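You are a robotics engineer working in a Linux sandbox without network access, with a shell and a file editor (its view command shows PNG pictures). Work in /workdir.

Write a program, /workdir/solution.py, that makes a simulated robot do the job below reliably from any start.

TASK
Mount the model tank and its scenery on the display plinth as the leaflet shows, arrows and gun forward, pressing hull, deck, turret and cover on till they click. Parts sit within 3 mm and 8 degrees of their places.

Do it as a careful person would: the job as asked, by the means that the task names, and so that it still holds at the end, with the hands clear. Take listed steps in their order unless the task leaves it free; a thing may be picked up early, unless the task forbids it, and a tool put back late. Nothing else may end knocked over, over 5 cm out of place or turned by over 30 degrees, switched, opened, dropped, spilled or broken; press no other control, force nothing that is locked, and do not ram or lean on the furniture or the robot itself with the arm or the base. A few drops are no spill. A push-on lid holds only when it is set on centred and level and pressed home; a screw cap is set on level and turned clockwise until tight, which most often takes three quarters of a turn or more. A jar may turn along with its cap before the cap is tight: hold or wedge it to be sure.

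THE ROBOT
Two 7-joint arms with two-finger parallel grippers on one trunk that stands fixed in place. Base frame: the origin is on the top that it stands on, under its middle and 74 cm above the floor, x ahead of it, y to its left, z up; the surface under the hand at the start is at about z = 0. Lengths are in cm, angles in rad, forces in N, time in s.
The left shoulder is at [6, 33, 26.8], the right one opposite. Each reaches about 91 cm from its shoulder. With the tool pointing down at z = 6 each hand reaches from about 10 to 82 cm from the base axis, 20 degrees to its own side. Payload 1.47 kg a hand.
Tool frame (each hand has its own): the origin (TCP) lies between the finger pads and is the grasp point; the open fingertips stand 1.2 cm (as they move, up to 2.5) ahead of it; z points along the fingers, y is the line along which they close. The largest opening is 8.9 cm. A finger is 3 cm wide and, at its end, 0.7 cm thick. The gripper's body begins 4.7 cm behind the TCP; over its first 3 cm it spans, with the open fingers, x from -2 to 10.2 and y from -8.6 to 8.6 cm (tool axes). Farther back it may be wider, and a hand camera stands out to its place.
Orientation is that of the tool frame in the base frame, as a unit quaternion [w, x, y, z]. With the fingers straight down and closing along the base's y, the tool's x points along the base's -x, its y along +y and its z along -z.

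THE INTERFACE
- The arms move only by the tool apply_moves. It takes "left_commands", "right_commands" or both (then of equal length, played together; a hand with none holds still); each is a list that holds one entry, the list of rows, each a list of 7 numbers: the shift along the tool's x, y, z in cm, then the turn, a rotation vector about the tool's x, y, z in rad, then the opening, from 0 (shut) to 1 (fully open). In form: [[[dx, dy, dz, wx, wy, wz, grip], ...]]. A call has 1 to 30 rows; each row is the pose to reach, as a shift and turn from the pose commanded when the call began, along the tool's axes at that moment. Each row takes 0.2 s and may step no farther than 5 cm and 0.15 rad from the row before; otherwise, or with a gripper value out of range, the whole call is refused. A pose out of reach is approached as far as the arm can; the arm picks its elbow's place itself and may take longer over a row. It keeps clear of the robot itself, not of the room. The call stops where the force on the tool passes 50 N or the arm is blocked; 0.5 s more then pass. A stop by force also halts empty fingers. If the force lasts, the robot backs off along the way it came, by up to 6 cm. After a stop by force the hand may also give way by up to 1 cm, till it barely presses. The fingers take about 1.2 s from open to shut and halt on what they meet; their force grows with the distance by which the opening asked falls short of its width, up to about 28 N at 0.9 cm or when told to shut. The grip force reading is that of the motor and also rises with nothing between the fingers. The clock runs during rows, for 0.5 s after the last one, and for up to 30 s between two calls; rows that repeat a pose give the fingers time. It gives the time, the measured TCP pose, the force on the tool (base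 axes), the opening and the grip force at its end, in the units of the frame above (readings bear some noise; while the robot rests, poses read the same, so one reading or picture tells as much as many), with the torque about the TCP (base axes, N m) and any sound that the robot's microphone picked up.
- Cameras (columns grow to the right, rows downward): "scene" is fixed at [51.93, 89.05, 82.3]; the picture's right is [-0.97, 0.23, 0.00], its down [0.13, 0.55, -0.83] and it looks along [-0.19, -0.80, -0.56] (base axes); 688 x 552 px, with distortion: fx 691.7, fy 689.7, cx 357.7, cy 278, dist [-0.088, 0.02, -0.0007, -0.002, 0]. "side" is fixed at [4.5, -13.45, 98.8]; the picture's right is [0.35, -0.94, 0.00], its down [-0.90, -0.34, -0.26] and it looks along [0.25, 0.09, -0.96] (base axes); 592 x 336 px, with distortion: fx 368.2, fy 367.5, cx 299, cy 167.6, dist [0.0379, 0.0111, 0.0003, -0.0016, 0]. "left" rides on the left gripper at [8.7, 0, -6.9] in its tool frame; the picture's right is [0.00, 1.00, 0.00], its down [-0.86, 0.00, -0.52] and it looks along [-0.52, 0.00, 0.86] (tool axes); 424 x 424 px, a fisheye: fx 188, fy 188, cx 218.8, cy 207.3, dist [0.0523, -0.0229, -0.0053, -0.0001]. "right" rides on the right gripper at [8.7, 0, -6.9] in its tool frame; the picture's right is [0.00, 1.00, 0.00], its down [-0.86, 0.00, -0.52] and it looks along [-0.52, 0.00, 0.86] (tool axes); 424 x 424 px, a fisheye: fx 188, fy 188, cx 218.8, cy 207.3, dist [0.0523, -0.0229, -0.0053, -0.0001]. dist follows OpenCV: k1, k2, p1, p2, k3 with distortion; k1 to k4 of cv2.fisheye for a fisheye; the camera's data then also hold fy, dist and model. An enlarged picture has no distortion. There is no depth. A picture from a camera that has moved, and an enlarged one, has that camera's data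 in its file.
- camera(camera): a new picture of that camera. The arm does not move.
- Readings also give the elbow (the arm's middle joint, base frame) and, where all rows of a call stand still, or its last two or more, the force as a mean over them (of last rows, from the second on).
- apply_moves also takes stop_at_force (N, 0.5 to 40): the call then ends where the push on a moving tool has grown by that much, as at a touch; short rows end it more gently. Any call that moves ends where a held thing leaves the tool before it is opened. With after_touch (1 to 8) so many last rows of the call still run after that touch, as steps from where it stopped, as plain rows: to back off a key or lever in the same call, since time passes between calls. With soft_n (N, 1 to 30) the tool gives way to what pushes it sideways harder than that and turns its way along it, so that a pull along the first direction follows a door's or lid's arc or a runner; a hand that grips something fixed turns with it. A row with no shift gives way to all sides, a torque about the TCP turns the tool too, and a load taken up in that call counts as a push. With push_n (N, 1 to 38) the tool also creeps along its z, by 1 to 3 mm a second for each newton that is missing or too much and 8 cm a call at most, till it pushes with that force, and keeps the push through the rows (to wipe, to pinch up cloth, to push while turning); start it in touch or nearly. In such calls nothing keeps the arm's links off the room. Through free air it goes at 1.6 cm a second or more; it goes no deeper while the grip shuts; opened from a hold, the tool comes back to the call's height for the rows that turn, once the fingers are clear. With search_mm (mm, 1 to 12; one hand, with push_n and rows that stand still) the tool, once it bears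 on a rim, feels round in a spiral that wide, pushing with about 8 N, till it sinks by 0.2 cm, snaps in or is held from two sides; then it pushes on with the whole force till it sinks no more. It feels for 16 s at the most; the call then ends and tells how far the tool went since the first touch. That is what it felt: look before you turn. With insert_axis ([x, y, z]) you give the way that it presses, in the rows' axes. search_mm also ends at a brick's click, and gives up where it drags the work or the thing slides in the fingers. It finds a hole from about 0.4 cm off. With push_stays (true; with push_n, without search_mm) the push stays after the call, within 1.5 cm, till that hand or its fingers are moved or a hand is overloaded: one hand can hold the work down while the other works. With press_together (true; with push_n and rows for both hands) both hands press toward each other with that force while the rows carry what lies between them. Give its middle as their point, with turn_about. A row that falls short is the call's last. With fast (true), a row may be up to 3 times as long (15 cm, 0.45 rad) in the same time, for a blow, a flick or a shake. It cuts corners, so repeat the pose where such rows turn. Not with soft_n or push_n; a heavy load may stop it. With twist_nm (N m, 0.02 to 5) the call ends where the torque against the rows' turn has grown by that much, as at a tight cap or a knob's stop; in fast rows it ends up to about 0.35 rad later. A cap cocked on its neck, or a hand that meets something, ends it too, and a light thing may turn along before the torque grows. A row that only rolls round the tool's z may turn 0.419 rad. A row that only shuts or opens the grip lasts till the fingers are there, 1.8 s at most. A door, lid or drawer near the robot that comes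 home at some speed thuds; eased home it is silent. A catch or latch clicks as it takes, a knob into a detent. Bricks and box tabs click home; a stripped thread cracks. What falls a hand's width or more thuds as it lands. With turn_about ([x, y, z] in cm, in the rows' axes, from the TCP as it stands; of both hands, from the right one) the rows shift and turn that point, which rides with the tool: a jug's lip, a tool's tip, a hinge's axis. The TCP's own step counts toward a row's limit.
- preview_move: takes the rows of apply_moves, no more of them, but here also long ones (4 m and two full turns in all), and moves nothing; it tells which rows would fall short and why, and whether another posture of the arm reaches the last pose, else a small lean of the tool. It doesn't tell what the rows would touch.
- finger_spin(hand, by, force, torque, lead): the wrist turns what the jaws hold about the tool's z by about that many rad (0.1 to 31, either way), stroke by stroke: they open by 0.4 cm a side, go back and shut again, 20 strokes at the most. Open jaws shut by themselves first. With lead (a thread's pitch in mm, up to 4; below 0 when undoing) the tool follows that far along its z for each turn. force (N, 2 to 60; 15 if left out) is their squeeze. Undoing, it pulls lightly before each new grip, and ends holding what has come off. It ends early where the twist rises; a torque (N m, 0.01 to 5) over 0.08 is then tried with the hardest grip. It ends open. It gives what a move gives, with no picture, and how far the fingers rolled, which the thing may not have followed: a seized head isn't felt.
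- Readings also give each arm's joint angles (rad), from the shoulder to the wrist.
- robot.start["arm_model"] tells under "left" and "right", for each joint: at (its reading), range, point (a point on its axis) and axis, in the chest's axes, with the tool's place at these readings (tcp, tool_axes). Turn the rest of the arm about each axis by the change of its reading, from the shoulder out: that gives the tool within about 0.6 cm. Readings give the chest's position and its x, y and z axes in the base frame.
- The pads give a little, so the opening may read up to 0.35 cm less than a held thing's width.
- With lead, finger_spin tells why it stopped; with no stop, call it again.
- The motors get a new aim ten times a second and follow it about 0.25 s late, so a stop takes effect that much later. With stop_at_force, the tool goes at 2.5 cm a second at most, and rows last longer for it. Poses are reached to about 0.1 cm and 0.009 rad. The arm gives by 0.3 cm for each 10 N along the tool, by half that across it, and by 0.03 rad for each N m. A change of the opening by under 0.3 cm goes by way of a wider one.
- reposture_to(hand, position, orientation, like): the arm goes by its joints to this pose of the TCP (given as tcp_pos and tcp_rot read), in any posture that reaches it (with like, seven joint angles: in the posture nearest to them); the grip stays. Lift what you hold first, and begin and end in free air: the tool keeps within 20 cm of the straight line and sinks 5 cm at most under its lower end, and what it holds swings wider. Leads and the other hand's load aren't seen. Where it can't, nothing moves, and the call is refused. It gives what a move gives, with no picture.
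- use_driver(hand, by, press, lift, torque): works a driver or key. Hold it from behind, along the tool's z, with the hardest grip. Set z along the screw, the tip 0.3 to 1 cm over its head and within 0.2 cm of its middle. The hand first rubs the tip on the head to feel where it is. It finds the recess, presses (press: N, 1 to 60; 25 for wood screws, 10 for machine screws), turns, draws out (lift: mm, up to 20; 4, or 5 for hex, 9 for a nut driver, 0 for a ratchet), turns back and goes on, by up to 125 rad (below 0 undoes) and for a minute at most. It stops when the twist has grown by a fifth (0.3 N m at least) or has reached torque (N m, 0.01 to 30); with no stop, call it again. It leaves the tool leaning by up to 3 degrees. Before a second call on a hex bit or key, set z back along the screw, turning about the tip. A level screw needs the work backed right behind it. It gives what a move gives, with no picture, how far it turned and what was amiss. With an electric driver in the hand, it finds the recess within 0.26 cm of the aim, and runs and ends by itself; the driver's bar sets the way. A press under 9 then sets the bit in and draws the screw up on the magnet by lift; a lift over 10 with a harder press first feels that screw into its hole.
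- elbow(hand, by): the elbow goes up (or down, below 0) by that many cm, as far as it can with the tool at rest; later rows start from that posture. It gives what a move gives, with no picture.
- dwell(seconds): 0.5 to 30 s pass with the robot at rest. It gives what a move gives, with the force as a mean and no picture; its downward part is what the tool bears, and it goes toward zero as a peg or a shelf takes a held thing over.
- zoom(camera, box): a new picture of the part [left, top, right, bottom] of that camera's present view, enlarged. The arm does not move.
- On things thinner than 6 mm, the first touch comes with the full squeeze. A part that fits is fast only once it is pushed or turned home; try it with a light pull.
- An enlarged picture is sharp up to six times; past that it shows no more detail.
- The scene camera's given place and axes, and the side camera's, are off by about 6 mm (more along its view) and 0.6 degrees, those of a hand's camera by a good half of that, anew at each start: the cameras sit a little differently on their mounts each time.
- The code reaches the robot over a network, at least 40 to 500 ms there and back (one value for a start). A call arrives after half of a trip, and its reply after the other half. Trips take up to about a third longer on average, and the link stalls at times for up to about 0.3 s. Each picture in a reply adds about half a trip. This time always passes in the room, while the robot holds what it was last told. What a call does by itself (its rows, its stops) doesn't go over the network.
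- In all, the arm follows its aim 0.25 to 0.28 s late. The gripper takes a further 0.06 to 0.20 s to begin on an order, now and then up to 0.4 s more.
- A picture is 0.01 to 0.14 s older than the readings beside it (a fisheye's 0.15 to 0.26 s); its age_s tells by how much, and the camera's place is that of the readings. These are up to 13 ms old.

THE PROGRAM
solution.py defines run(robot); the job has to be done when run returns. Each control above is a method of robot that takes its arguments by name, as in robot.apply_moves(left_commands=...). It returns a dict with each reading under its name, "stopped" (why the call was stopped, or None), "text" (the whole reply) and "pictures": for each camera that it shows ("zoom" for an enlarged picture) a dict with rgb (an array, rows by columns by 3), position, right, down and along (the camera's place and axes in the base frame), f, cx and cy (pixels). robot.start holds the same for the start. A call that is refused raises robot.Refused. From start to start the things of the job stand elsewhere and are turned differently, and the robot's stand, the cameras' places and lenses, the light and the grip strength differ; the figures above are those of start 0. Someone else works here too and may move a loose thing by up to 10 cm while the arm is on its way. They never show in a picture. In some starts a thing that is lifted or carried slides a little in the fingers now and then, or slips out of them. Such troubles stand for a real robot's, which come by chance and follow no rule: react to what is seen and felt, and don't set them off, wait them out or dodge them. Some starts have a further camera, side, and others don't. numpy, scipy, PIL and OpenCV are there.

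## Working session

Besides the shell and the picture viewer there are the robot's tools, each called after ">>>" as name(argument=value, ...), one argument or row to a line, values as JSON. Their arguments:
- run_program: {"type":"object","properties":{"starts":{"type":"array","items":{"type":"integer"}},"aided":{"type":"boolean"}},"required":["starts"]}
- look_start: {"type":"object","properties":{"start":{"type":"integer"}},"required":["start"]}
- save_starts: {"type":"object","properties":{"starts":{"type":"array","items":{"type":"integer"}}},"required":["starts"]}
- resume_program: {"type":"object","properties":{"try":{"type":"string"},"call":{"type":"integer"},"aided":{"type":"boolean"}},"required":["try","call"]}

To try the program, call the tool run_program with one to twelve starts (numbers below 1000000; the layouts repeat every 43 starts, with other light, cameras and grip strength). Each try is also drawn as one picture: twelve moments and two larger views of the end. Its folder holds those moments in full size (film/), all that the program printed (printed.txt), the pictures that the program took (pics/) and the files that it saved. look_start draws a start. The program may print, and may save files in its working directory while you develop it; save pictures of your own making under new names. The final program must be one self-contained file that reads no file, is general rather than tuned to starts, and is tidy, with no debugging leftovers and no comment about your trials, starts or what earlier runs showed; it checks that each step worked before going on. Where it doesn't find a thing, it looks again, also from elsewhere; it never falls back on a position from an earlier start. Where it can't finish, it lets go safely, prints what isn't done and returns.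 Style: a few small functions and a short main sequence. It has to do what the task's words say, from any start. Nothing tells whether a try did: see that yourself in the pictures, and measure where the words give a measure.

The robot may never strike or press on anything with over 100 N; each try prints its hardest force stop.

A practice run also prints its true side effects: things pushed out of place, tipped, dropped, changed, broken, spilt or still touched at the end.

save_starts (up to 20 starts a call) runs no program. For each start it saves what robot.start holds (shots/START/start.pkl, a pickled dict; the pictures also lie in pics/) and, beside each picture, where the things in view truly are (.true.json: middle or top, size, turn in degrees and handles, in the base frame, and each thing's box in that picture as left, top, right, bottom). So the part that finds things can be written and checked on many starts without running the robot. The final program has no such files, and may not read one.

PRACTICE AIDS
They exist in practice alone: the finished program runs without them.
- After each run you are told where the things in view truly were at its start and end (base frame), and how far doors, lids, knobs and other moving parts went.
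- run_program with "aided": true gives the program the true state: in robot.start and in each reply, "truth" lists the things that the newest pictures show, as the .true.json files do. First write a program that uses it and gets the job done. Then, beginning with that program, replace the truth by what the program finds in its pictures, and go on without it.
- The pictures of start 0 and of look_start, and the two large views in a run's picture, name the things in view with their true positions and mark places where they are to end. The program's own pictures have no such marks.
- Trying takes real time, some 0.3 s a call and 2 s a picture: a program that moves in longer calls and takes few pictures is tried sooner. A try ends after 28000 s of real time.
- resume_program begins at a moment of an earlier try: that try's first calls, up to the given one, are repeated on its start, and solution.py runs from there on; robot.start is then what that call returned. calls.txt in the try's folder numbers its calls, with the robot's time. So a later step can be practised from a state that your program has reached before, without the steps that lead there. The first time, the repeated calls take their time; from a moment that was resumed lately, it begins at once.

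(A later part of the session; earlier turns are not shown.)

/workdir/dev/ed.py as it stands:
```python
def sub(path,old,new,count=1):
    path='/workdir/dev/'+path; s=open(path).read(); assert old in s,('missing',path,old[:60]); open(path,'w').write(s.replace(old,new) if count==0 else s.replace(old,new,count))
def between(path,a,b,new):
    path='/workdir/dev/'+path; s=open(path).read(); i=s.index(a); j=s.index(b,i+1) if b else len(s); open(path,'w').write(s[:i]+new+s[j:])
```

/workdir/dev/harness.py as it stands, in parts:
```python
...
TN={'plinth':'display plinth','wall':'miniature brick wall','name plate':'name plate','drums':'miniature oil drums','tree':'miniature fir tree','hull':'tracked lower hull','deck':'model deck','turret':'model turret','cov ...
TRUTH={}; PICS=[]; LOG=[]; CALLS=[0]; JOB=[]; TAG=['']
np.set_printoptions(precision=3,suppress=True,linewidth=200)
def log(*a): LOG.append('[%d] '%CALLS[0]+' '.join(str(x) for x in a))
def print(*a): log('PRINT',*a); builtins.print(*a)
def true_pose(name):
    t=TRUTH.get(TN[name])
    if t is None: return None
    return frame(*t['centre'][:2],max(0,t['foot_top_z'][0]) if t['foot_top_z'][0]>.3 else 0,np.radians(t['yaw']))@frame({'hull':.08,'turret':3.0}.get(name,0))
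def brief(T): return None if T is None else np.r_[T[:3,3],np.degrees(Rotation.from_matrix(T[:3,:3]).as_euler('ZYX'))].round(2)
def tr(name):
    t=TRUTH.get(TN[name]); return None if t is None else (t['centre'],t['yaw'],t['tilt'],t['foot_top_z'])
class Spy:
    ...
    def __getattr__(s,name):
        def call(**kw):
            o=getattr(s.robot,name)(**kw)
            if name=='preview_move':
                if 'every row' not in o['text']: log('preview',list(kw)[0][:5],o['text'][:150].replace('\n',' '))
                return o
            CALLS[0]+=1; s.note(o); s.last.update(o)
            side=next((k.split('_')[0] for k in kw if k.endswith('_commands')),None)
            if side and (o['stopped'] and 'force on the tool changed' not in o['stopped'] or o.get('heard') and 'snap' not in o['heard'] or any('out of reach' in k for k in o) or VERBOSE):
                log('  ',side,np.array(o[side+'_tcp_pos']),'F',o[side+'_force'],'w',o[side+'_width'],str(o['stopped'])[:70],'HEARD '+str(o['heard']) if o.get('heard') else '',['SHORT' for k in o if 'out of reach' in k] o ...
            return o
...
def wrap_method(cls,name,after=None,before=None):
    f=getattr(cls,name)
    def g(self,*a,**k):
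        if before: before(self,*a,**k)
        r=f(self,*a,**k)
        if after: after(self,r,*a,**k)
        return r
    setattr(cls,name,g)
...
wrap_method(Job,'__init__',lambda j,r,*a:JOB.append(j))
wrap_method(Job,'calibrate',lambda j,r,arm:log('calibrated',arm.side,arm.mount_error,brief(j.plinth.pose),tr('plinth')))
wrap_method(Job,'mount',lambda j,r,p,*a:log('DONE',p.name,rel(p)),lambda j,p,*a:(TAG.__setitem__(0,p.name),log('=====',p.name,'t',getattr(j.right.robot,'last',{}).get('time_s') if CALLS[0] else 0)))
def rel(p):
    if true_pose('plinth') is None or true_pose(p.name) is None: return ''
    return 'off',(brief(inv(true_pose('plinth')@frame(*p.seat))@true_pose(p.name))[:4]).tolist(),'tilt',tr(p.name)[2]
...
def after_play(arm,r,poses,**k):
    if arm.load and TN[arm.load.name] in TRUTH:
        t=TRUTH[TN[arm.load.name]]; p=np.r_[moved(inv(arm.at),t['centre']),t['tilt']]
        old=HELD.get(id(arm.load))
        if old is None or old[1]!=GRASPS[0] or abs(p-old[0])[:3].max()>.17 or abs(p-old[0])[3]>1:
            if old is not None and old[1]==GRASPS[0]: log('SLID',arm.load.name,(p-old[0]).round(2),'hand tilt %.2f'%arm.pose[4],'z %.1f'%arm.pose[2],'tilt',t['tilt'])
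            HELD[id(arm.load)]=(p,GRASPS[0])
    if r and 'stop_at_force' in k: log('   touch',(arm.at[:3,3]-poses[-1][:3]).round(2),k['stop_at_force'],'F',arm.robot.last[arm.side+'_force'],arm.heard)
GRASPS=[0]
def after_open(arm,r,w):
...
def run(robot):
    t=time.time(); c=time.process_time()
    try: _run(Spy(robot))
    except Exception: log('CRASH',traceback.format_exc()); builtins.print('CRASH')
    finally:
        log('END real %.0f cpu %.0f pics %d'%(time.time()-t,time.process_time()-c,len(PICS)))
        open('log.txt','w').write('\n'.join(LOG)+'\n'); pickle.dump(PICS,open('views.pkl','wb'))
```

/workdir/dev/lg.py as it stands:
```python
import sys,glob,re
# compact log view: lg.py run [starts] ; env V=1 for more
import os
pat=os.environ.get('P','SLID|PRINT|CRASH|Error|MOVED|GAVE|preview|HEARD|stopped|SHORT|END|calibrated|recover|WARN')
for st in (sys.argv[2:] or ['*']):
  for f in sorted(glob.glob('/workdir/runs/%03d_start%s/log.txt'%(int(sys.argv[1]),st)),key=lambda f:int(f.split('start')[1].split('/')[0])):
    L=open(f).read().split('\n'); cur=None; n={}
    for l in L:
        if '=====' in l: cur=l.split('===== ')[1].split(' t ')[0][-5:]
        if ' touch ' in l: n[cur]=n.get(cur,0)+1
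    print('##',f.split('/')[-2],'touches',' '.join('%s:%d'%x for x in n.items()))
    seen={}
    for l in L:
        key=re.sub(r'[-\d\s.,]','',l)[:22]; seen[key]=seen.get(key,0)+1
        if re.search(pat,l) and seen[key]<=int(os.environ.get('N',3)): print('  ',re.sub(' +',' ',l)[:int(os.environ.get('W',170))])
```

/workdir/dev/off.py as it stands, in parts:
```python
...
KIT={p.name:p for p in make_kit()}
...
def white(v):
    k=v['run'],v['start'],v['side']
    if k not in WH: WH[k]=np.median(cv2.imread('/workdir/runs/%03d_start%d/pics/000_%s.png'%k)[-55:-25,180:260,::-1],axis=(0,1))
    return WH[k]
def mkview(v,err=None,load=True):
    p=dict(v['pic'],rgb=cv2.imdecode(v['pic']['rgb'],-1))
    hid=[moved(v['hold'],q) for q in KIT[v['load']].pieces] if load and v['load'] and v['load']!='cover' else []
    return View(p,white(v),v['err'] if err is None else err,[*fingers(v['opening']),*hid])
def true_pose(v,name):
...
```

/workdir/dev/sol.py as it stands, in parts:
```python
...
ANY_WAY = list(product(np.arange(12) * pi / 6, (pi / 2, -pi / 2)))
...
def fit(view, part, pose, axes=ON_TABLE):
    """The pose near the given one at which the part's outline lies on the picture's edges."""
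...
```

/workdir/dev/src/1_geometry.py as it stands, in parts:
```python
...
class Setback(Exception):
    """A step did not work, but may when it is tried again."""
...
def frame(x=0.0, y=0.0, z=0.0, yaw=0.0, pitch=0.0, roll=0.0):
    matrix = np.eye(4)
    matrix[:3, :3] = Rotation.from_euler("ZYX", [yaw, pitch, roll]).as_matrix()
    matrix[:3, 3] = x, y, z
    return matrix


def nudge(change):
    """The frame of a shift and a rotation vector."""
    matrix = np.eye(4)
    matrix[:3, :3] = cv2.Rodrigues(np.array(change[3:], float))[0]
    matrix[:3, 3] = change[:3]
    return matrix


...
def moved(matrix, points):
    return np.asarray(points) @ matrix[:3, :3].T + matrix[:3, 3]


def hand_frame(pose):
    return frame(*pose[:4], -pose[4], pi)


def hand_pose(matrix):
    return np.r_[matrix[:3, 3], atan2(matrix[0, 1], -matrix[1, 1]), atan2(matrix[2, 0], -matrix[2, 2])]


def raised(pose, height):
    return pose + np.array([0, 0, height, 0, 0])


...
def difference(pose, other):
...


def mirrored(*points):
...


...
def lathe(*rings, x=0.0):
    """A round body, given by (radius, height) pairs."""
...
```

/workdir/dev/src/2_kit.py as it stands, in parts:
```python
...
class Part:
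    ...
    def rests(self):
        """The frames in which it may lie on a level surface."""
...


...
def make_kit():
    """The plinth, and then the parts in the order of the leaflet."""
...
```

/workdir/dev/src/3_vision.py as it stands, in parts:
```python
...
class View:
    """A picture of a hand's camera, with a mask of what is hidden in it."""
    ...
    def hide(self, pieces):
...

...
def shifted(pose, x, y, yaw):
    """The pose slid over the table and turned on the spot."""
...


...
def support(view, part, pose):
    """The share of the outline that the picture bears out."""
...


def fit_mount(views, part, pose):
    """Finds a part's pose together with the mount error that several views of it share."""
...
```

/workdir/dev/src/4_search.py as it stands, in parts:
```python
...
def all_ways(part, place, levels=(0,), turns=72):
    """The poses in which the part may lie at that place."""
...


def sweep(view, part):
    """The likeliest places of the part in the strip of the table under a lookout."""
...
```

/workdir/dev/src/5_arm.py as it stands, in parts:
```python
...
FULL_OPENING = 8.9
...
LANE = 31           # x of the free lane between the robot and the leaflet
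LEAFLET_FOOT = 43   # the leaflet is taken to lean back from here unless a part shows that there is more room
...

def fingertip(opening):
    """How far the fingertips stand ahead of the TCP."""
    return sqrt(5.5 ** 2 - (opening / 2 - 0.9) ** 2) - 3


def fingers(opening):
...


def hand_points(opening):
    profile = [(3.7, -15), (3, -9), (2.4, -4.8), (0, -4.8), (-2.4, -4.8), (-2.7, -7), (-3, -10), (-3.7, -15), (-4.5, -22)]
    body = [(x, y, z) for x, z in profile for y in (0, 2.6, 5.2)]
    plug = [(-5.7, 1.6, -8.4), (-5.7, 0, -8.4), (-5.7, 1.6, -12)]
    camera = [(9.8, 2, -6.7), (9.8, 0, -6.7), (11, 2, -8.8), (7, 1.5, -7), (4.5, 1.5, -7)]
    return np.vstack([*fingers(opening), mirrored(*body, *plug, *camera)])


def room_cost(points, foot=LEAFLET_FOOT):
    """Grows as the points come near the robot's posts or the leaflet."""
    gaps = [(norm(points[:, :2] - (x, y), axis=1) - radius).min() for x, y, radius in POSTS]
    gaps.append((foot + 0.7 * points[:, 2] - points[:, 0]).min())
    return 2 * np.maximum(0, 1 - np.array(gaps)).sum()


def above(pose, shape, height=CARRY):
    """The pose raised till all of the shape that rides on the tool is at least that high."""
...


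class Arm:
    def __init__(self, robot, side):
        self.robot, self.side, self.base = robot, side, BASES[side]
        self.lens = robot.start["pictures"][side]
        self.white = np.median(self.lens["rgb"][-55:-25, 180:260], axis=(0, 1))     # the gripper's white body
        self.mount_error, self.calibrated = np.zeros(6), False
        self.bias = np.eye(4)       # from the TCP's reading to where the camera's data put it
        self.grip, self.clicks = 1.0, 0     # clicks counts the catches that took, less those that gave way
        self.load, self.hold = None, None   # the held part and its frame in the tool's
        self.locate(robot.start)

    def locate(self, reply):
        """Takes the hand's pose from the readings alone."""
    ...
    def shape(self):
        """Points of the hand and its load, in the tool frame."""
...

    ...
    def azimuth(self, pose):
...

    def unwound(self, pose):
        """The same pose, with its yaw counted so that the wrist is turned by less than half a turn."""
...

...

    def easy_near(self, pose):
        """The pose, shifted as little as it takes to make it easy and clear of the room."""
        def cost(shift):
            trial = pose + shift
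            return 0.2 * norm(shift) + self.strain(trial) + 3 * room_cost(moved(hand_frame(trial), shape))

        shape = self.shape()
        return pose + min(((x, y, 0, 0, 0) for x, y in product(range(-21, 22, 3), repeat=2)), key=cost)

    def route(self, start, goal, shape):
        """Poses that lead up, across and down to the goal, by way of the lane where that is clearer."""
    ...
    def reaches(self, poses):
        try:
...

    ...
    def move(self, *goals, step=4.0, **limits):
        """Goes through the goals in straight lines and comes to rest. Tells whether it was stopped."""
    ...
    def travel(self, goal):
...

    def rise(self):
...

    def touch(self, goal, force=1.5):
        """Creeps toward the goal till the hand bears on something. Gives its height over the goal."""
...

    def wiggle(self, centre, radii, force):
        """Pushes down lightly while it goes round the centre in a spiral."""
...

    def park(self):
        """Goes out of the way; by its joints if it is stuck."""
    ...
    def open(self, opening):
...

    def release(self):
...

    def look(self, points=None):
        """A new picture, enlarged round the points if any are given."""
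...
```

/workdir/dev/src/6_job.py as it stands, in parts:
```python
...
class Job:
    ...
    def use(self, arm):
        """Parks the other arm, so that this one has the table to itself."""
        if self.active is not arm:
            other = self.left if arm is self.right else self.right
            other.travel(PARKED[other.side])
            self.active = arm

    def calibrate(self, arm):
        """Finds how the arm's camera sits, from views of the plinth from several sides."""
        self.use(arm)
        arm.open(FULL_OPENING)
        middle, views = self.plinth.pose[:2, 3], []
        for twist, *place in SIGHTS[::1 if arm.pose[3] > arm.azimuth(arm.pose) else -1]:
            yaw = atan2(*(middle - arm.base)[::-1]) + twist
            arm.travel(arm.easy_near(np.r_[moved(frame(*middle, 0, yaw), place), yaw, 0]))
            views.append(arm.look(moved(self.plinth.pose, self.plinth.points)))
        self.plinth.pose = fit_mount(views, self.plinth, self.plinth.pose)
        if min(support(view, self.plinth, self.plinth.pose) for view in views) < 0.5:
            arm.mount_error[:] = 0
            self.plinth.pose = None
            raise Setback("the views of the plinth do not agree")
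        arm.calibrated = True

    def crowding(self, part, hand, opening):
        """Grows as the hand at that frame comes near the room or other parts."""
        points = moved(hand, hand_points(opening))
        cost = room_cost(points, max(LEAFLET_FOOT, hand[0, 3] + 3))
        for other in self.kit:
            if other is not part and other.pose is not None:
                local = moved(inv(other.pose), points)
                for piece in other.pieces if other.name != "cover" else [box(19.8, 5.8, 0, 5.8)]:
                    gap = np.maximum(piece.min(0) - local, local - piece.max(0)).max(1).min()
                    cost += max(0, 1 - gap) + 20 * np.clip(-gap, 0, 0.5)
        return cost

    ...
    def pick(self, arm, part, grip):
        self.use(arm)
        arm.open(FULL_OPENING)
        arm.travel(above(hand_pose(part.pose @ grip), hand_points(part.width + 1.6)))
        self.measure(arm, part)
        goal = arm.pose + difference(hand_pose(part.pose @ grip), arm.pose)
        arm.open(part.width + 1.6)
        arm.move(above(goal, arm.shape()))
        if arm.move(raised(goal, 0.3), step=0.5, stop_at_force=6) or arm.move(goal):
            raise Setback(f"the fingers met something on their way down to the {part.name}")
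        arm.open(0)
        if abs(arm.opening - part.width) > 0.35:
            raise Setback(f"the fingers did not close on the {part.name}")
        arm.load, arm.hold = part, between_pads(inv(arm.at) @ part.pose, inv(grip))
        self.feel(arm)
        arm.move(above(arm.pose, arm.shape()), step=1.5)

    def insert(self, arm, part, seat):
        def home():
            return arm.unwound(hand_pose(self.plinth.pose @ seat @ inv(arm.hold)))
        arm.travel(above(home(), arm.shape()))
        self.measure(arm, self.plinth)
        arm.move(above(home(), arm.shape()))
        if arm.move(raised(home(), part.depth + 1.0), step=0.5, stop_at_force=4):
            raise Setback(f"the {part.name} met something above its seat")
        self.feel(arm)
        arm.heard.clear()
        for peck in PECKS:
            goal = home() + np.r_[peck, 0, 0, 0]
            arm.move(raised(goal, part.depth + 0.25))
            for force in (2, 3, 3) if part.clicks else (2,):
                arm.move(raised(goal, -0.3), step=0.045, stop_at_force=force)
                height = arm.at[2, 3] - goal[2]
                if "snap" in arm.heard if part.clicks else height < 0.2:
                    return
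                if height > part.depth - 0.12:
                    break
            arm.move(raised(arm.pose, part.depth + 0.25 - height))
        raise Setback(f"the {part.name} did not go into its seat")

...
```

```bash
cd /workdir/dev; rm src/6_job.py; cat > src/6_plan.py <<'E'
# ---------------------------------------------------------------- ways to carry a part

TILTS = np.radians([0, 12, -12, 22, -22, 32, -30, 42])


@dataclass(eq=False)
class Carry:
    """One way to take a part somewhere."""
    grip: np.ndarray    # the hand's frame in the part's
    width: float
    goal: np.ndarray    # the part's frame at the end
    cost: float


def upright(pose):
    return pose[2, 2] > 0.9


def level_under(part, pose):
    """The level frame on the surface under the part; if that lies on its side, x points toward its top."""
    heading = pose[:2, 0] if upright(pose) else pose[:2, 2]
    return frame(*moved(pose, (0, 0, 1))[:2], moved(pose, part.points)[:, 2].min(), atan2(*heading[::-1]))


def grasp(height, width, yaw, tilt):
    """The hand's frame over the origin, with the lowest finger corner at that height."""
    return hand_frame((0, 0, height + 1.5 * abs(sin(tilt)) + fingertip(width) * cos(tilt), yaw, tilt))


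def span(part, grip):
    return np.ptp(moved(inv(grip), part.points)[:, 1])


def seatings(part, plinth):
    """The ways to carry a standing part to its seat."""
    return [Carry(grasp(part.grip, part.width, yaw, tilt), part.width, plinth @ frame(*part.seat, seat_yaw - yaw), 6 * abs(tilt))
            for (yaw, seat_yaw), tilt in product(part.ways, TILTS)]


def rightings(part, pose):
    """The ways to stand a lying part up: the hand comes in low, grips its ends and swings over."""
    level, middle = level_under(part, pose), moved(pose, (0, 0, 1.2))
    turn = Rotation.align_vectors([(0, 0, 1)], [pose[:3, 2]])[0].as_rotvec()
    goal = nudge([*level[:3, 3], *turn]) @ frame(*-pose[:3, 3]) @ pose
    for lean in np.radians([64, 56]):
        hand = hand_frame((*middle, atan2(-level[1, 0], -level[0, 0]), lean))
        width = span(part, inv(pose) @ hand)
        slide = 1.5 - (middle[2] - level[2, 3] - 0.12) / sin(lean)
        yield Carry(inv(pose) @ hand @ frame(slide, 0, -fingertip(width)), width, goal, 4.5 - 4 * lean)


def shifts(part, levels):
    """The ways to carry the part, as it lies, to one of these (cost, level frame) pairs."""
    lie = inv(level_under(part, part.pose)) @ part.pose
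    for yaw, tilt in product(np.arange(0, 2 * pi, pi / 2 if upright(lie) else pi), TILTS):
        usual = upright(lie) and abs(sin(yaw)) < 0.5
        width = part.width if usual else span(part, inv(lie) @ frame(yaw=yaw))
        if width < 7:
            grip = inv(lie) @ grasp(part.grip if upright(lie) else 0.12, width, yaw, tilt)
            yield from (Carry(grip, width, level @ lie, cost + 6 * abs(tilt) + 0.5 * (not usual)) for cost, level in levels)


def gap(points, solid):
    """How far the points keep from the box round a solid; below zero if they enter it."""
    return np.maximum(solid.min(0) - points, points - solid.max(0)).max(1).min()


E
cat > src/7_job.py <<'E'
# ---------------------------------------------------------------- the job

LOOKOUTS = (-60, -38, -16, 6, 28)   # y of the camera in the views that cover the table
SIGHTS = [(2.3, -2, 0, 10), (0.8, -4, 8, 14), (0.8, -4, -8, 14), (0, -1, 0, 10), (-0.8, -4, 8, 14), (-2.3, -2, 0, 10)]
SPIRALS = np.linspace(0.05, 0.17, 18), np.linspace(0.12, 0.35, 28)


def lookout(y):
    return np.array([27, np.clip(y, LOOKOUTS[0], LOOKOUTS[-1] + 2) - 8.7, 27, pi / 2, 0])


class Job:
    def __init__(self, robot):
        self.left, self.right = self.arms = [Arm(robot, side) for side in ("left", "right")]
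        self.plinth, *self.parts = self.kit = make_kit()
        self.arm = None     # the one at work
        self.seats = {}     # the mounted parts and their frames on the plinth

    def use(self, arm):
        """Parks the other arm, so that this one has the table to itself."""
        if self.arm is not arm:
            (self.left if arm is self.right else self.right).park()
            self.arm = arm
        if arm.grip < 1 and not arm.load:
            arm.open(FULL_OPENING)

    def others(self, part):
        """The rest of the kit, with the poses."""
        poses = {other: other.pose for other in self.kit if other is not part and other.pose is not None}
        return poses | {other: self.plinth.pose @ seat for other, seat in self.seats.items() if other is not part}

    # ------------------------------------------------------------ looking

    def survey(self):
        """Notes where each part seems to be, and then makes sure."""
        self.use(self.right)
        for y in LOOKOUTS:
            self.arm.travel(lookout(y))
            view = self.arm.look()
            for part in self.kit:
                likeness, pose = next(sweep(view, part))
                if likeness > part.likeness:
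                    part.likeness, part.pose = likeness, pose
        for part in sorted(self.kit, key=lambda part: -part.pose[1, 3]):
            part.likeness, part.pose = self.inspect(part, part.pose[:2, 3])
            part.lost = part.likeness < part.par

    def inspect(self, part, place):
        """The part's likeness and pose near that place, from enlarged views from two sides."""
        radius, views = norm(part.points[:, :2], axis=1).max() + 1.5, []
        for y in sorted((place[1] - 2, place[1] + 13), key=lambda y: norm(lookout(y) - self.arm.pose)):
            self.arm.travel(lookout(y))
            views.append(self.arm.look(lathe((radius, 0), (radius, 2)) + (*place, 0)))
        near_plinth = gap(moved(inv(self.plinth.pose), [(*place, 1.5)]), self.plinth.points) < 2
        levels = {0, 1.8, max(1.8, part.seat[2])} if part.upset and near_plinth else {0}
        return next(matches(views, part, all_ways(part, place, levels), (2, 2)))

    def guesses(self, part):
        """Places where the part may be, beginning near where it was."""
        for y in sorted(LOOKOUTS, key=lambda y: abs(y - 3 - part.pose[1, 3])):
            self.arm.travel(lookout(y))
            for likeness, pose in islice(sweep(self.arm.look(), part), 3):
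                taken = any(not other.lost and other.likeness > likeness and other is not self.plinth
                            and gap(moved(inv(there), [pose[:3, 3]]), other.points) < 0.1
                            for other, there in self.others(part).items())
                if likeness > 0.55 * part.par and not taken:
                    yield pose[:2, 3]

    def find(self, part):
        """Searches the table for the part. Near where it was, a poorer match does if there is no good one."""
        self.use(self.right)
        finds = []
        for place in self.guesses(part):
            likeness, pose = self.inspect(part, place)
            if likeness > (0.75 if norm(place - part.pose[:2, 3]) < 14 else 1) * part.par:
                finds.append((likeness, pose))
            if likeness > part.par:
                break
        if not finds:
            raise Setback(f"the {part.name} is nowhere to be seen")
        part.likeness, part.pose = max(finds, key=lambda find: find[0])
        part.lost = False

    def hide_mounted(self, view):
        view.hide([moved(self.plinth.pose @ seat, piece) for part, seat in self.seats.items() for piece in part.pieces])
        return view

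    def measure(self, part):
        """Measures the part from where the hand is. Tells whether it is still about where it was."""
        view = self.arm.look(moved(part.pose, np.vstack(part.pieces)))
        turns = [shifted(part.pose, 0, 0, turn) for turn in np.radians([0] if part.ways is ANY_WAY else range(-8, 9, 2))]
        likeness, pose = next(matches([view], part, turns, (2.5, 2.5)))
        part.lost = likeness < 0.65 * min(part.par, part.likeness) or norm(pose[:2, 3] - part.pose[:2, 3]) > 1.8
        if not part.lost:
            part.pose = pose
            part.pose = fit(self.hide_mounted(view), part, pose)
        return not part.lost

    def calibrate(self):
        """Finds how the arm's camera sits, from views of the plinth from several sides."""
        arm, middle, views = self.arm, self.plinth.pose[:2, 3], []
        for twist, *place in SIGHTS[::1 if arm.pose[3] > arm.azimuth(arm.pose) else -1]:
            yaw = atan2(*(middle - arm.base)[::-1]) + twist
            arm.travel(arm.easy_near(np.r_[moved(frame(*middle, 0, yaw), place), yaw, 0]))
            views.append(self.hide_mounted(arm.look(moved(self.plinth.pose, self.plinth.points))))
        pose = fit_mount(views, self.plinth, self.plinth.pose)
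        if min(support(view, self.plinth, pose) for view in views) < 0.35:
            arm.mount_error[:] = 0
            self.plinth.lost = True
            raise Setback("the views of the plinth do not agree")
        self.plinth.pose, arm.calibrated = pose, True

    # ------------------------------------------------------------ planning

    def crowding(self, part, hand, opening):
        """Grows as the hand at that frame comes near the room or other parts."""
        points = moved(hand, hand_points(opening))
        cost = room_cost(points, max(LEAFLET_FOOT, hand[0, 3] + 3)) + 20 * max(0, 0.6 - moved(hand, BODY)[:, 2].min())
        for other, pose in self.others(part).items():
            if norm(pose[:2, 3] - hand[:2, 3]) < 35:
                room = min(gap(moved(inv(pose), points), solid) for solid in other.solids)
                cost += max(0, 1 - room) + 20 * np.clip(-room, 0, 0.5)
        return cost

    def ranked(self, part, pose, carries):
        """The carries of the part from that pose by either arm, as (cost, arm, carry), easiest first."""
        options = []
        for carry in carries:
            ends = pose @ carry.grip, carry.goal @ carry.grip
            cost = carry.cost + sum(self.crowding(part, end, carry.width + play) for end, play in zip(ends, (1.6, 0.8)))
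            for arm in self.arms:
                strain = sum(arm.strain(arm.unwound(hand_pose(end))) for end in ends)
                options.append((cost + strain + 0.8 * (arm is self.left) + arm.distrust(ends[0]), arm, carry))
        return sorted(options, key=lambda option: option[0])

    def choose(self, part, carries, limit):
        """Puts the arm to work that can do one of the carries most easily, and gives that carry, if any."""
        for cost, arm, carry in self.ranked(part, part.pose, carries)[:20]:
            if cost < limit:
                self.use(arm)
                if not arm.calibrated:
                    self.calibrate()
                pick, place = (arm.unwound(hand_pose(end @ carry.grip)) for end in (part.pose, carry.goal))
                empty = hand_points(carry.width + 1.6)
                loaded = np.vstack([empty, moved(inv(carry.grip), part.points)])
                if arm.reaches([*arm.route(arm.pose, above(pick, empty), empty), pick,
                                *arm.route(above(pick, loaded), above(place, loaded), loaded), raised(place, -0.3)]):
                    return carry

    def onward(self, part, pose):
        """The carries that take the part on from that pose: to its seat, or first onto its foot."""
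        return seatings(part, self.plinth.pose) if upright(pose) else list(rightings(part, pose))

    def handy_places(self, part):
        """Free places among those of the kit from which the part is easy to take on, as (cost, level frame)."""
        taken = np.vstack([np.linspace(pose[:3, 3], moved(pose, other.points), 5).reshape(-1, 3)
                           for other, pose in self.others(part).items()])
        spots = [(one + other) / 2 for one, other in combinations_with_replacement(self.places, 2)]
        radius = norm(part.points[:, :2], axis=1).max()
        rooms = [norm(taken[:, :2] - spot, axis=1).min() - radius for spot in spots]
        best = np.argsort([0.15 * abs(spot[0] - LANE) - min(room, 7) for spot, room in zip(spots, rooms)])[:8]
        lie = inv(level_under(part, part.pose)) @ part.pose
        levels = [frame(*spots[i], 0, turn * pi / 4) for i in best if rooms[i] > 1 for turn in range(8)]
        costs = [self.ranked(part, level @ lie, self.onward(part, level @ lie)[::3])[0][0] for level in levels]
        return [(costs[i], levels[i]) for i in np.argsort(costs)[:8]]

    # ------------------------------------------------------------ handling

    def pick(self, part, carry):
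        def goal():
            return arm.pose + difference(hand_pose(part.pose @ carry.grip), arm.pose)

        arm = self.arm
        arm.tried.append(part.pose @ carry.grip)
        arm.travel(above(goal(), hand_points(carry.width + 1.6)))
        if not self.measure(part):
            raise Setback(f"the {part.name} is not where it was")
        arm.open(carry.width + 1.6)
        arm.move(above(goal(), arm.shape()))
        if arm.move(raised(goal(), 0.5), step=0.5, stop_at_force=4):
            raise Setback(f"the fingers met something on their way down to the {part.name}")
        if not self.measure(part):
            raise Setback(f"the {part.name} is not between the fingers")
        arm.move(goal(), step=0.15, stop_at_force=3)
        arm.open(0)
        if not (carry.width - 0.4 if upright(part.pose) else 0.4 * carry.width) < arm.opening < carry.width + 0.4:
            raise Setback(f"the fingers did not close on the {part.name}")
        shift = (inv(arm.at) @ part.pose - inv(carry.grip))[:3, 3]     # the pads centre and square the part
        arm.load, arm.hold = part, frame(shift[0], 0, shift[2]) @ inv(carry.grip)
        arm.rise()

    def put_down(self, goal):
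        arm, part = self.arm, self.arm.load
        pose = above(arm.unwound(hand_pose(goal @ inv(arm.hold))), arm.shape(), 0)
        arm.travel(above(pose, arm.shape()))
        if not arm.move(raised(pose, 1), step=0.4, stop_at_force=3):
            arm.touch(pose)
        part.pose, part.lost = goal, True
        arm.release()

    def sink(self, part, home):
        """Feels for the ground beside the pocket, then works the part in. Tells whether it went in."""
        arm, aside = self.arm, home + np.r_[-0.3 * np.sign(part.seat[1]) * self.plinth.pose[:2, 1], 0, 0, 0]
        arm.move(raised(aside, arm.pose[2] - home[2]))
        ground = arm.touch(aside)
        arm.move(raised(aside, ground + 0.25), raised(home, ground + 0.25), step=0.2)
        for radii in (None, *SPIRALS):
            if radii is not None:
                arm.wiggle(home, radii, 2)
            if arm.touch(home) < ground - 0.65 * part.depth:
                return True
        return False

    def click(self, home):
        """Works the part onto its seat and presses it. Tells whether it clicked."""
        arm, before = self.arm, self.arm.clicks
        arm.touch(home, 2)
        for radii in SPIRALS:
            if arm.clicks <= before:
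                arm.wiggle(home, radii, 1.5)
            if arm.clicks <= before:
                arm.touch(home, 3)
        return arm.clicks > before

    def insert(self, part, seat):
        def home():
            return arm.unwound(hand_pose(self.plinth.pose @ seat @ inv(arm.hold)))

        arm = self.arm
        for _ in range(3):
            arm.travel(above(home(), arm.shape()))
            if not self.measure(self.plinth):
                raise Setback("the plinth is not where it was")
            arm.move(above(home(), arm.shape()))
            if not arm.move(raised(home(), part.depth + 0.9), step=0.4, stop_at_force=3):
                if self.click(home()) if part.clicks else self.sink(part, home()):
                    arm.release()
                    return
            arm.rise()
        raise Setback(f"the {part.name} did not go into its seat")

    def advance(self, part):
        """Takes the part to its seat if it can, and else to where that will be easier."""
        for thing in self.plinth, part:
            if thing.lost:
                self.find(thing)
        plinth, on_table = self.plinth.pose, level_under(part, part.pose)[2, 3] < 0.5
        onward = on_table and self.choose(part, self.onward(part, part.pose), 9)
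        carry = onward or self.choose(part, shifts(part, self.handy_places(part)), 40)
        if not carry:
            raise Setback(f"no arm can take the {part.name} from where it lies")
        self.pick(part, carry)
        if onward and upright(part.pose):
            seat = inv(plinth) @ carry.goal
            self.insert(part, seat)
            self.seats[part] = seat
            self.plinth.paints += [(moved(seat, piece), colour) for piece, colour in part.paints]
        else:
            self.put_down(carry.goal)

    def recover(self, part):
        """Puts back what the hand holds, and gets it clear."""
        part.lost = part.upset = True
        if self.arm.load:
            self.arm.rise()
            self.put_down(part.pose)
        else:
            self.arm.release()

    def mount(self, part):
        """Tells whether the part could be mounted."""
        step = self.advance
        for _ in range(24):
            try:
                step(part)
                step = self.advance
            except Setback as setback:
                print(f"Trying again: {setback}.")
                step = self.recover
            if part in self.seats:
                return True
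        return False


def run(robot):
    job = Job(robot)
    job.survey()
    job.places = [part.pose[:2, 3] for part in job.kit if not part.lost]
    for part in job.parts:
        if not job.mount(part):
            break
    job.arm.park()
E
python3 - <<'E'
from ed import *
between('src/5_arm.py','def hand_points(','def room_cost','''def hand_points(opening):
    return np.vstack([*fingers(opening), BODY])


''')
sub('src/5_arm.py','''

def fingertip''','''
PROFILE = [(3.7, -15), (3, -9), (2.4, -4.8), (0, -4.8), (-2.4, -4.8), (-2.7, -7), (-3, -10), (-3.7, -15), (-4.5, -22)]
BODY = mirrored(*[(x, y, z) for x, z in PROFILE for y in (0, 2.6, 5.2)],                       # the gripper's housing,
                (-5.7, 1.6, -8.4), (-5.7, 0, -8.4), (-5.7, 1.6, -12),                          # its plug
                (9.8, 2, -6.7), (9.8, 0, -6.7), (11, 2, -8.8), (7, 1.5, -7), (4.5, 1.5, -7))   # and its camera


def fingertip''')
sub('src/5_arm.py','''        self.locate(robot.start)
''','''        self.tried = []             # the frames at which it has set out to grip
        self.locate(robot.start)
''')
sub('src/5_arm.py','''    def easy_near''','''    def distrust(self, hand):
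        """Grows with each earlier try to grip at that frame."""
        return 1.5 * sum(norm((hand - earlier) * (8, 8, 8, 0.5)) < 1.2 for earlier in self.tried)

    def easy_near''')
# harness
between('harness.py',"wrap_method(Job,'calibrate'","def rel(",'''wrap_method(Job,'calibrate',lambda j,r:log('calibrated',j.arm.side,j.arm.mount_error,err(j.plinth)))
wrap_method(Job,'mount',lambda j,r,p,*a:(r and AIDED[0] and j.arm.look(moved(j.others(None)[p],p.points)),log('DONE' if r else 'GAVE UP',p.name,rel(p))),lambda j,p,*a:(TAG.__setitem__(0,p.name),log('=====',p.name,'t',getattr(j.right.robot,'last',{}).get('time_s') if CALLS[0] else 0)))
def err(p,pose=None):
    t=true_pose(p.name); pose=p.pose if pose is None else pose
    if t is None: return brief(pose).tolist()
    if tr(p.name)[2]>5 or not upright(pose): return brief(level_under(p,pose))[:4].tolist(),'up' if upright(pose) else 'lying',tr(p.name)
    return 'err',brief(inv(t)@pose)[:4].tolist()
wrap_method(Job,'inspect',lambda j,r,p,pl:log('inspect',p.name,pl.round(0),'%.2f'%r[0],'LOW' if r[0]<p.par else '',err(p,r[1])))
LAST=[0]
_matches=matches
def matches(*a):
    for x in _matches(*a): LAST[0]=x; yield x
wrap_method(Job,'measure',lambda j,r,p:log('measure',p.name,'%.2f'%LAST[0][0],'' if r else 'WARN lost','fit moved %.2f'%norm((p.pose-LAST[0][1])[:2,3]),err(p)))
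wrap_method(Job,'choose',lambda j,r,p,c,l:log('choose',l,r and (j.arm.side,hand_pose(p.pose@r.grip).round(2).tolist(),hand_pose(r.goal@r.grip).round(2).tolist(),round(j.ranked(p,p.pose,[r])[0][0],1))))
wrap_method(Job,'pick',lambda j,r,p,c:log('picked w',j.arm.opening))
wrap_method(Job,'put_down',lambda j,r,g:log('put_down',brief(g),tr(TAG[0])))
wrap_method(Arm,'touch',lambda a,r,g,f=0:log('   touch %.2f'%r,a.robot.last[a.side+'_force'],a.clicks,a.load and rel(a.load)))
wrap_method(Arm,'wiggle',lambda a,r,g,rr,f:log('   wiggle %d %.2f'%(len(rr),a.at[2,3]-g[2]),a.clicks))
''')
sub('harness.py',"    if r and 'stop_at_force' in k: log('   touch',(arm.at[:3,3]-poses[-1][:3]).round(2),k['stop_at_force'],'F',arm.robot.last[arm.side+'_force'],arm.heard)\n","    if r and 'stop_at_force' in k and 'touch' not in [f.name for f in traceback.extract_stack()]: log('WARN guard',(arm.at[:3,3]-poses[-1][:3]).round(2),k['stop_at_force'],'F',arm.robot.last[arm.side+'_force'])\n")
sub('harness.py',"    t=time.time(); c=time.process_time()","    t=time.time(); c=time.process_time(); AIDED[0]='truth' in robot.start")
sub('harness.py',"TAG=['']","TAG=['']; AIDED=[0]")
sub('harness.py',"o.get('heard') and 'snap' not in o['heard']","o.get('heard') and o['heard']!='snap'")
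sub('harness.py',"'turret':3.0","'turret':2.9")
sub('off.py',"'turret':3.0","'turret':2.9")
between('off.py',"    return View(p","def true_pose","""    w=View(p,white(v),v['err'] if err is None else err); w.hide([moved(w.hand,q) for q in (*fingers(v['opening']),*hid)]); return w
""")
sub('lg.py',"if ' touch ' in l","if ' wiggle ' in l"); sub('lg.py',"'touches'","'wiggles'"); sub('lg.py',"|calibrated|recover|WARN","|LOW|put_down|WARN")
E
./build.sh harness.py; python3 - <<'E'
import sys; sys.path.insert(0,'/workdir/dev')
from off import *
for n in ('wall','name plate','drums','tree'):
    p=KIT[n]; p.upset=True
    for rest in p.rests()[1:]:
        p.pose=frame(30,0,0,.3)@rest
        for c in rightings(p,p.pose):
            a,b=p.pose@c.grip,c.goal@c.grip; f=np.vstack(fingers(c.width))
            print(n,hand_pose(a).round(2),hand_pose(b).round(2),'w %.2f'%c.width,'fing %.2f %.2f body %.2f %.2f'%(moved(a,f)[:,2].min(),moved(b,f)[:,2].min(),moved(a,BODY)[:,2].min(),moved(b,BODY)[:,2].min()))
        c=next(shifts(p,[(0,frame(20,0))])); print('   ',hand_pose(p.pose@c.grip),c.width,brief(c.goal))
E
```

```text
981 sol.py
wall [30.55 -1.79  2.53  1.87  1.12] [29.34  2.13  2.69  1.87 -0.54] w 3.60 fing 0.12 -0.16 body 1.09 3.38
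wall [30.47 -1.51  2.72  1.87  0.98] [29.29  2.29  2.38  1.87 -0.68] w 3.60 fing 0.12 -0.45 body 2.69 1.42
    [30.    -0.     2.546 -1.271  0.   ] 3.599999999999999 [19.004  0.     0.542 90.     0.    95.   ]
name plate [30.51 -1.64  2.48  1.87  1.12] [29.32  2.21  2.49  1.87 -0.56] w 4.60 fing 0.12 -0.27 body 1.04 2.98
name plate [30.42 -1.35  2.66  1.87  0.98] [29.27  2.35  2.16  1.87 -0.7 ] w 4.60 fing 0.12 -0.58 body 2.63 1.00
    [30.    -0.     2.439 -1.271 -0.   ] 4.6 [19.005  0.     0.442 90.     0.    96.   ]
drums [30.59 -1.9   2.56  1.87  1.12] [29.28  2.32  2.38  1.87 -0.73] w 2.00 fing 0.12 -0.48 body 1.12 0.80
drums [30.51 -1.64  2.76  1.87  0.98] [29.25  2.43  2.06  1.87 -0.87] w 2.00 fing 0.12 -0.70 body 2.73 -1.14
    [30.    -0.     2.619 -1.271 -0.   ] 1.9999999999999996 [ 19.039   0.      0.886  90.     -0.    106.   ]
drums [32.08  0.64  2.56 -2.84  1.12] [28.28 -0.53  3.03 -2.84 -0.54] w 1.60 fing 0.12 0.12 body 1.12 3.73
drums [31.89  0.58  2.76 -2.84  0.98] [28.11 -0.59  2.81 -2.84 -0.68] w 1.60 fing 0.12 -0.07 body 2.73 1.85
    [30.     0.     2.619  0.3   -0.   ] 1.5999999999999996 [ 19.004  -0.      1.033 180.     85.    180.   ]
tree [30.65 -2.1   2.56  1.87  1.12] [29.44  1.8   2.93  1.87 -0.61] w 1.90 fing 0.12 0.02 body 1.12 2.80
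tree [30.59 -1.91  2.76  1.87  0.98] [29.39  1.96  2.7   1.87 -0.75] w 1.90 fing 0.12 -0.15 body 2.73 0.92
    [30.    -0.     2.62  -1.271  0.   ] 1.8999999999999995 [19.012  0.     1.157 90.     0.    99.   ]
```

>>> run_program(
  starts=[44,45,46,49,51,62],
  aided=true,
)

```text
start 44: the program ran to its end; ended at 538 s after 258 calls; force stops 0; side effects: none; picture: runs/030_start44/film.png
truly, at the start (base frame, cm): display plinth middle [15.2, -11.3, 1.2], turned 155.0 degrees; miniature brick wall middle [42.4, -27.4, 1.2], turned -60.0 degrees; name plate middle [46.4, -36.4, 1.0], turned -130.0 degrees; miniature fir tree middle [29.2, -8.9, 2.1], turned 65.0 degrees; miniature oil drums middle [30.8, -1.8, 0.9], turned 91.0 degrees; tracked lower hull middle [24.6, -32.4, 0.9], turned 32.0 degrees; model deck middle [37.1, -25.6, 0.5], turned 87.0 degrees; model turret middle [42.8, -13.0, 0.7], turned -113.0 degrees; clear display cover middle [29.2, 21.3, 2.9], turned 143.0 degrees; display case leaflet middle [62.4, -10.9, 13.3], turned -92.0 degrees; toy tank carton middle [67.0, 29.1, 15.0], turned -92.0 degrees; toy tank carton middle [67.0, 29.5, 5.0], turned -89.0 degrees
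truly, at the end (base frame, cm): display plinth middle [15.8, -11.8, 1.2], turned 155.0 degrees; miniature brick wall middle [21.6, -16.3, 2.5], turned -25.0 degrees; name plate middle [22.8, -13.0, 2.3], turned 155.0 degrees; miniature fir tree middle [7.9, -9.6, 3.4], turned 80.0 degrees; miniature oil drums middle [9.0, -7.2, 2.2], turned -25.0 degrees; tracked lower hull middle [15.0, -11.4, 2.7], turned 155.0 degrees; model deck middle [15.0, -11.5, 3.8], turned 155.0 degrees; model turret middle [17.8, -12.7, 4.6], turned 155.0 degrees; clear display cover middle [15.8, -11.8, 3.9], turned -25.0 degrees
Trying again: the cover slipped out of the fingers.

start 45: the program ran to its end; ended at 582 s after 270 calls; force stops 0; side effects: none; picture: runs/030_start45/film.png
truly, at the start (base frame, cm): display plinth middle [19.4, -0.6, 1.2], turned -179.0 degrees; miniature brick wall middle [10.5, -21.1, 1.2], turned 31.0 degrees; name plate middle [42.6, -13.5, 1.0], turned 53.0 degrees; miniature fir tree middle [50.0, -14.1, 2.1], turned 50.0 degrees; miniature oil drums middle [37.1, -14.2, 0.9], turned -108.0 degrees; tracked lower hull middle [22.8, -22.6, 0.9], turned 94.0 degrees; model deck middle [37.5, -22.6, 0.5], turned -86.0 degrees; model turret middle [28.6, -11.7, 0.7], turned -30.0 degrees; clear display cover middle [30.8, 21.2, 2.9], turned -67.0 degrees; display case leaflet middle [64.7, -13.3, 13.3], turned -90.0 degrees; toy tank carton middle [67.0, 29.1, 15.0], turned -92.0 degrees
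truly, at the end (base frame, cm): display plinth middle [20.4, -0.7, 1.2], turned 179.0 degrees; miniature brick wall middle [27.5, -2.5, 2.5], turned -1.0 degrees; name plate middle [27.3, 1.0, 2.3], turned -1.0 degrees; miniature fir tree middle [12.3, -1.8, 3.4], turned 9.0 degrees; miniature oil drums middle [12.4, 0.8, 2.2], turned 179.0 degrees; tracked lower hull middle [19.6, -0.7, 2.7], turned 179.0 degrees; model deck middle [19.6, -0.7, 3.8], turned 179.0 degrees; model turret middle [22.6, -0.7, 4.6], turned 178.0 degrees; clear display cover middle [20.4, -0.7, 3.9], turned 179.0 degrees

start 46: the program ran to its end; ended at 933 s after 376 calls; force stops 0; side effects: none; picture: runs/030_start46/film.png
truly, at the start (base frame, cm): display plinth middle [18.0, -11.3, 1.2], turned 54.0 degrees; miniature brick wall middle [40.2, -36.6, 1.2], turned 9.0 degrees; name plate middle [35.9, 14.4, 1.0], turned 114.0 degrees; miniature fir tree middle [34.3, -3.7, 2.1], turned 149.0 degrees; miniature oil drums middle [36.3, -30.4, 0.9], turned 63.0 degrees; tracked lower hull middle [20.2, -29.2, 0.9], turned -102.0 degrees; model deck middle [32.9, -13.5, 0.5], turned 120.0 degrees; model turret middle [44.3, -18.9, 0.7], turned 92.0 degrees; clear display cover middle [19.4, 18.0, 2.9], turned 86.0 degrees; display case leaflet middle [58.3, -7.1, 13.3], turned -92.0 degrees; toy tank carton middle [62.0, 29.1, 15.0], turned -92.0 degrees; toy tank carton middle [62.0, 29.5, 5.0], turned -89.0 degrees
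truly, at the end (base frame, cm): display plinth middle [18.7, -11.8, 1.2], turned 58.0 degrees; miniature brick wall middle [13.4, -17.0, 2.5], turned -122.0 degrees; name plate middle [16.5, -18.6, 2.3], turned 58.0 degrees; miniature fir tree middle [21.9, -4.2, 3.4], turned -96.0 degrees; miniature oil drums middle [24.0, -5.7, 2.2], turned 58.0 degrees; tracked lower hull middle [19.1, -11.1, 2.7], turned 58.0 degrees; model deck middle [19.1, -11.2, 3.8], turned 58.0 degrees; model turret middle [17.5, -13.7, 4.6], turned 58.0 degrees; clear display cover middle [18.7, -11.8, 3.9], turned 58.0 degrees
Trying again: the right arm was stopped on its way.
Trying again: the deck did not go into its seat.

start 49: the program ran to its end; ended at 1204 s after 520 calls; force stops 0; side effects: none; picture: runs/030_start49/film.png
truly, at the start (base frame, cm): display plinth middle [21.7, -1.9, 1.2], turned 173.0 degrees; miniature brick wall middle [31.1, 6.8, 1.2], turned 12.0 degrees; name plate middle [34.7, -5.8, 1.0], turned -84.0 degrees; miniature fir tree middle [37.1, 10.4, 2.1], turned 75.0 degrees; miniature oil drums middle [45.1, -36.6, 0.9], turned 86.0 degrees; tracked lower hull middle [37.7, -15.6, 0.9], turned 173.0 degrees; model deck middle [37.2, -31.9, 0.5], turned -99.0 degrees; model turret middle [6.6, -13.6, 0.7], turned -20.0 degrees; clear display cover middle [31.0, 19.8, 2.9], turned -174.0 degrees; display case leaflet middle [63.2, -9.7, 13.3], turned -90.0 degrees; toy tank carton middle [67.0, 29.1, 15.0], turned -92.0 degrees; toy tank carton middle [67.0, 29.5, 5.0], turned -89.0 degrees
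truly, at the end (base frame, cm): display plinth middle [24.1, 2.1, 1.2], turned -169.0 degrees; miniature brick wall middle [31.5, 1.8, 2.5], turned 11.0 degrees; name plate middle [30.5, 5.1, 2.3], turned -169.0 degrees; miniature fir tree middle [16.4, -0.8, 3.4], turned 111.0 degrees; miniature oil drums middle [16.0, 1.8, 2.2], turned -169.0 degrees; tracked lower hull middle [23.3, 1.9, 2.7], turned -169.0 degrees; model deck middle [23.3, 1.9, 3.8], turned -169.0 degrees; model turret middle [26.3, 2.5, 4.6], turned -169.0 degrees; clear display cover middle [24.1, 2.1, 3.9], turned -169.0 degrees
Trying again: the deck did not go into its seat.
Trying again: the deck is not where it was.
Trying again: the deck did not go into its seat.
Trying again: the plinth is not where it was.
Trying again: the deck is not where it was.
Trying again: the deck did not go into its seat.

start 51: the program ran to its end; ended at 1656 s after 686 calls; force stops 0; side effects: none; picture: runs/030_start51/film.png
truly, at the start (base frame, cm): display plinth middle [27.2, -6.6, 1.2], turned -97.0 degrees; miniature brick wall middle [45.6, 15.1, 1.2], turned -115.0 degrees; name plate middle [43.7, 5.4, 1.0], turned 83.0 degrees; miniature fir tree middle [34.2, 16.3, 2.1], turned -7.0 degrees; miniature oil drums middle [50.4, 4.9, 0.9], turned 111.0 degrees; tracked lower hull middle [34.4, -22.9, 0.9], turned -15.0 degrees; model deck middle [38.7, -9.1, 0.5], turned 61.0 degrees; model turret middle [39.6, -34.0, 0.7], turned 30.0 degrees; clear display cover middle [30.0, 9.0, 2.9], turned 4.0 degrees; display case leaflet middle [64.2, -9.9, 13.3], turned -91.0 degrees; toy tank carton middle [67.0, 29.1, 15.0], turned -92.0 degrees
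truly, at the end (base frame, cm): display plinth middle [25.4, -17.1, 1.2], turned -100.0 degrees; miniature brick wall middle [28.4, -10.3, 2.5], turned -100.0 degrees; name plate middle [24.9, -10.0, 2.3], turned 80.0 degrees; miniature fir tree middle [25.3, -25.4, 3.4], turned -113.0 degrees; miniature oil drums middle [22.8, -24.8, 2.2], turned 80.0 degrees; tracked lower hull middle [25.3, -18.0, 2.7], turned -100.0 degrees; model deck middle [25.3, -17.9, 3.8], turned -100.0 degrees; model turret middle [25.8, -14.9, 4.6], turned -100.0 degrees; clear display cover middle [25.4, -17.1, 3.9], turned 80.0 degrees
Trying again: the deck slipped out of the fingers.
Trying again: the deck did not go into its seat.
Trying again: the deck did not go into its seat.
Trying again: the deck slipped out of the fingers.
Trying again: the deck did not go into its seat.
Trying again: the deck did not go into its seat.
Trying again: the deck did not go into its seat.
Trying again: the deck did not go into its seat.
Trying again: the deck did not go into its seat.
Trying again: the deck is not between the fingers.

start 62: the program ran to its end; ended at 342 s after 145 calls; force stops 29, the hardest at 90 N; side effects: none; picture: runs/030_start62/film.png
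truly, at the start (base frame, cm): display plinth middle [27.6, -37.1, 1.2], turned 6.0 degrees; miniature brick wall middle [49.4, -64.9, 1.2], turned -64.0 degrees; name plate middle [42.8, -21.0, 1.0], turned -51.0 degrees; miniature fir tree middle [48.8, -39.9, 2.1], turned -156.0 degrees; miniature oil drums middle [44.2, -63.3, 0.9], turned 57.0 degrees; tracked lower hull middle [24.1, -49.2, 0.9], turned -33.0 degrees; model deck middle [17.1, -62.8, 0.5], turned -6.0 degrees; model turret middle [34.2, -71.2, 0.7], turned -32.0 degrees; clear display cover middle [19.1, -17.5, 2.9], turned -135.0 degrees; toy tank carton middle [67.0, -10.9, 15.0], turned -92.0 degrees; commander figure middle [45.0, 6.0, 1.7], turned -90.0 degrees; turret roof middle [36.5, 5.1, 0.8], turned -84.0 degrees; toy tank carton middle [67.0, -10.5, 5.0], turned -89.0 degrees; toy turret middle [27.0, 5.1, 1.0], turned -95.0 degrees; toy tank leaflet middle [63.9, 25.5, 13.3], turned -90.0 degrees; toy tank chassis middle [28.5, 22.5, 3.0], turned -90.0 degrees
truly, at the end (base frame, cm): display plinth middle [27.6, -37.1, 1.2], turned 6.0 degrees; miniature brick wall middle [49.4, -64.9, 1.2], turned -64.0 degrees; name plate middle [42.8, -21.0, 1.0], turned -51.0 degrees; miniature fir tree middle [48.8, -39.9, 2.1], turned -156.0 degrees; miniature oil drums middle [44.2, -63.3, 0.9], turned 57.0 degrees; tracked lower hull middle [24.1, -49.2, 0.9], turned -33.0 degrees; model deck middle [17.1, -62.8, 0.5], turned -6.0 degrees; model turret middle [34.2, -71.2, 0.7], turned -32.0 degrees; clear display cover middle [19.1, -17.5, 2.9], turned -135.0 degrees
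Trying again: the left arm fell short.
Trying again: the right arm was stopped on its way.
Trying again: the right arm was stopped on its way.
Trying again: the right arm was stopped on its way.
Trying again: the right arm was stopped on its way.
Trying again: the right arm was stopped on its way.
Trying again: the right arm was stopped on its way.
Trying again: the right arm was stopped on its way.
Trying again: the right arm was stopped on its way.
Trying again: the right arm was stopped on its way.
Trying again: the right arm was stopped on its way.
Trying again: the right arm was stopped on its way.
Trying again: the right arm was stopped on its way.
Trying again: the right arm was stopped on its way.
Trying again: the right arm was stopped on its way.
Trying again: the wall slipped out of the fingers.
Trying again: the right arm fell short.
Trying again: the right arm fell short.
Trying again: the right arm fell short.
```

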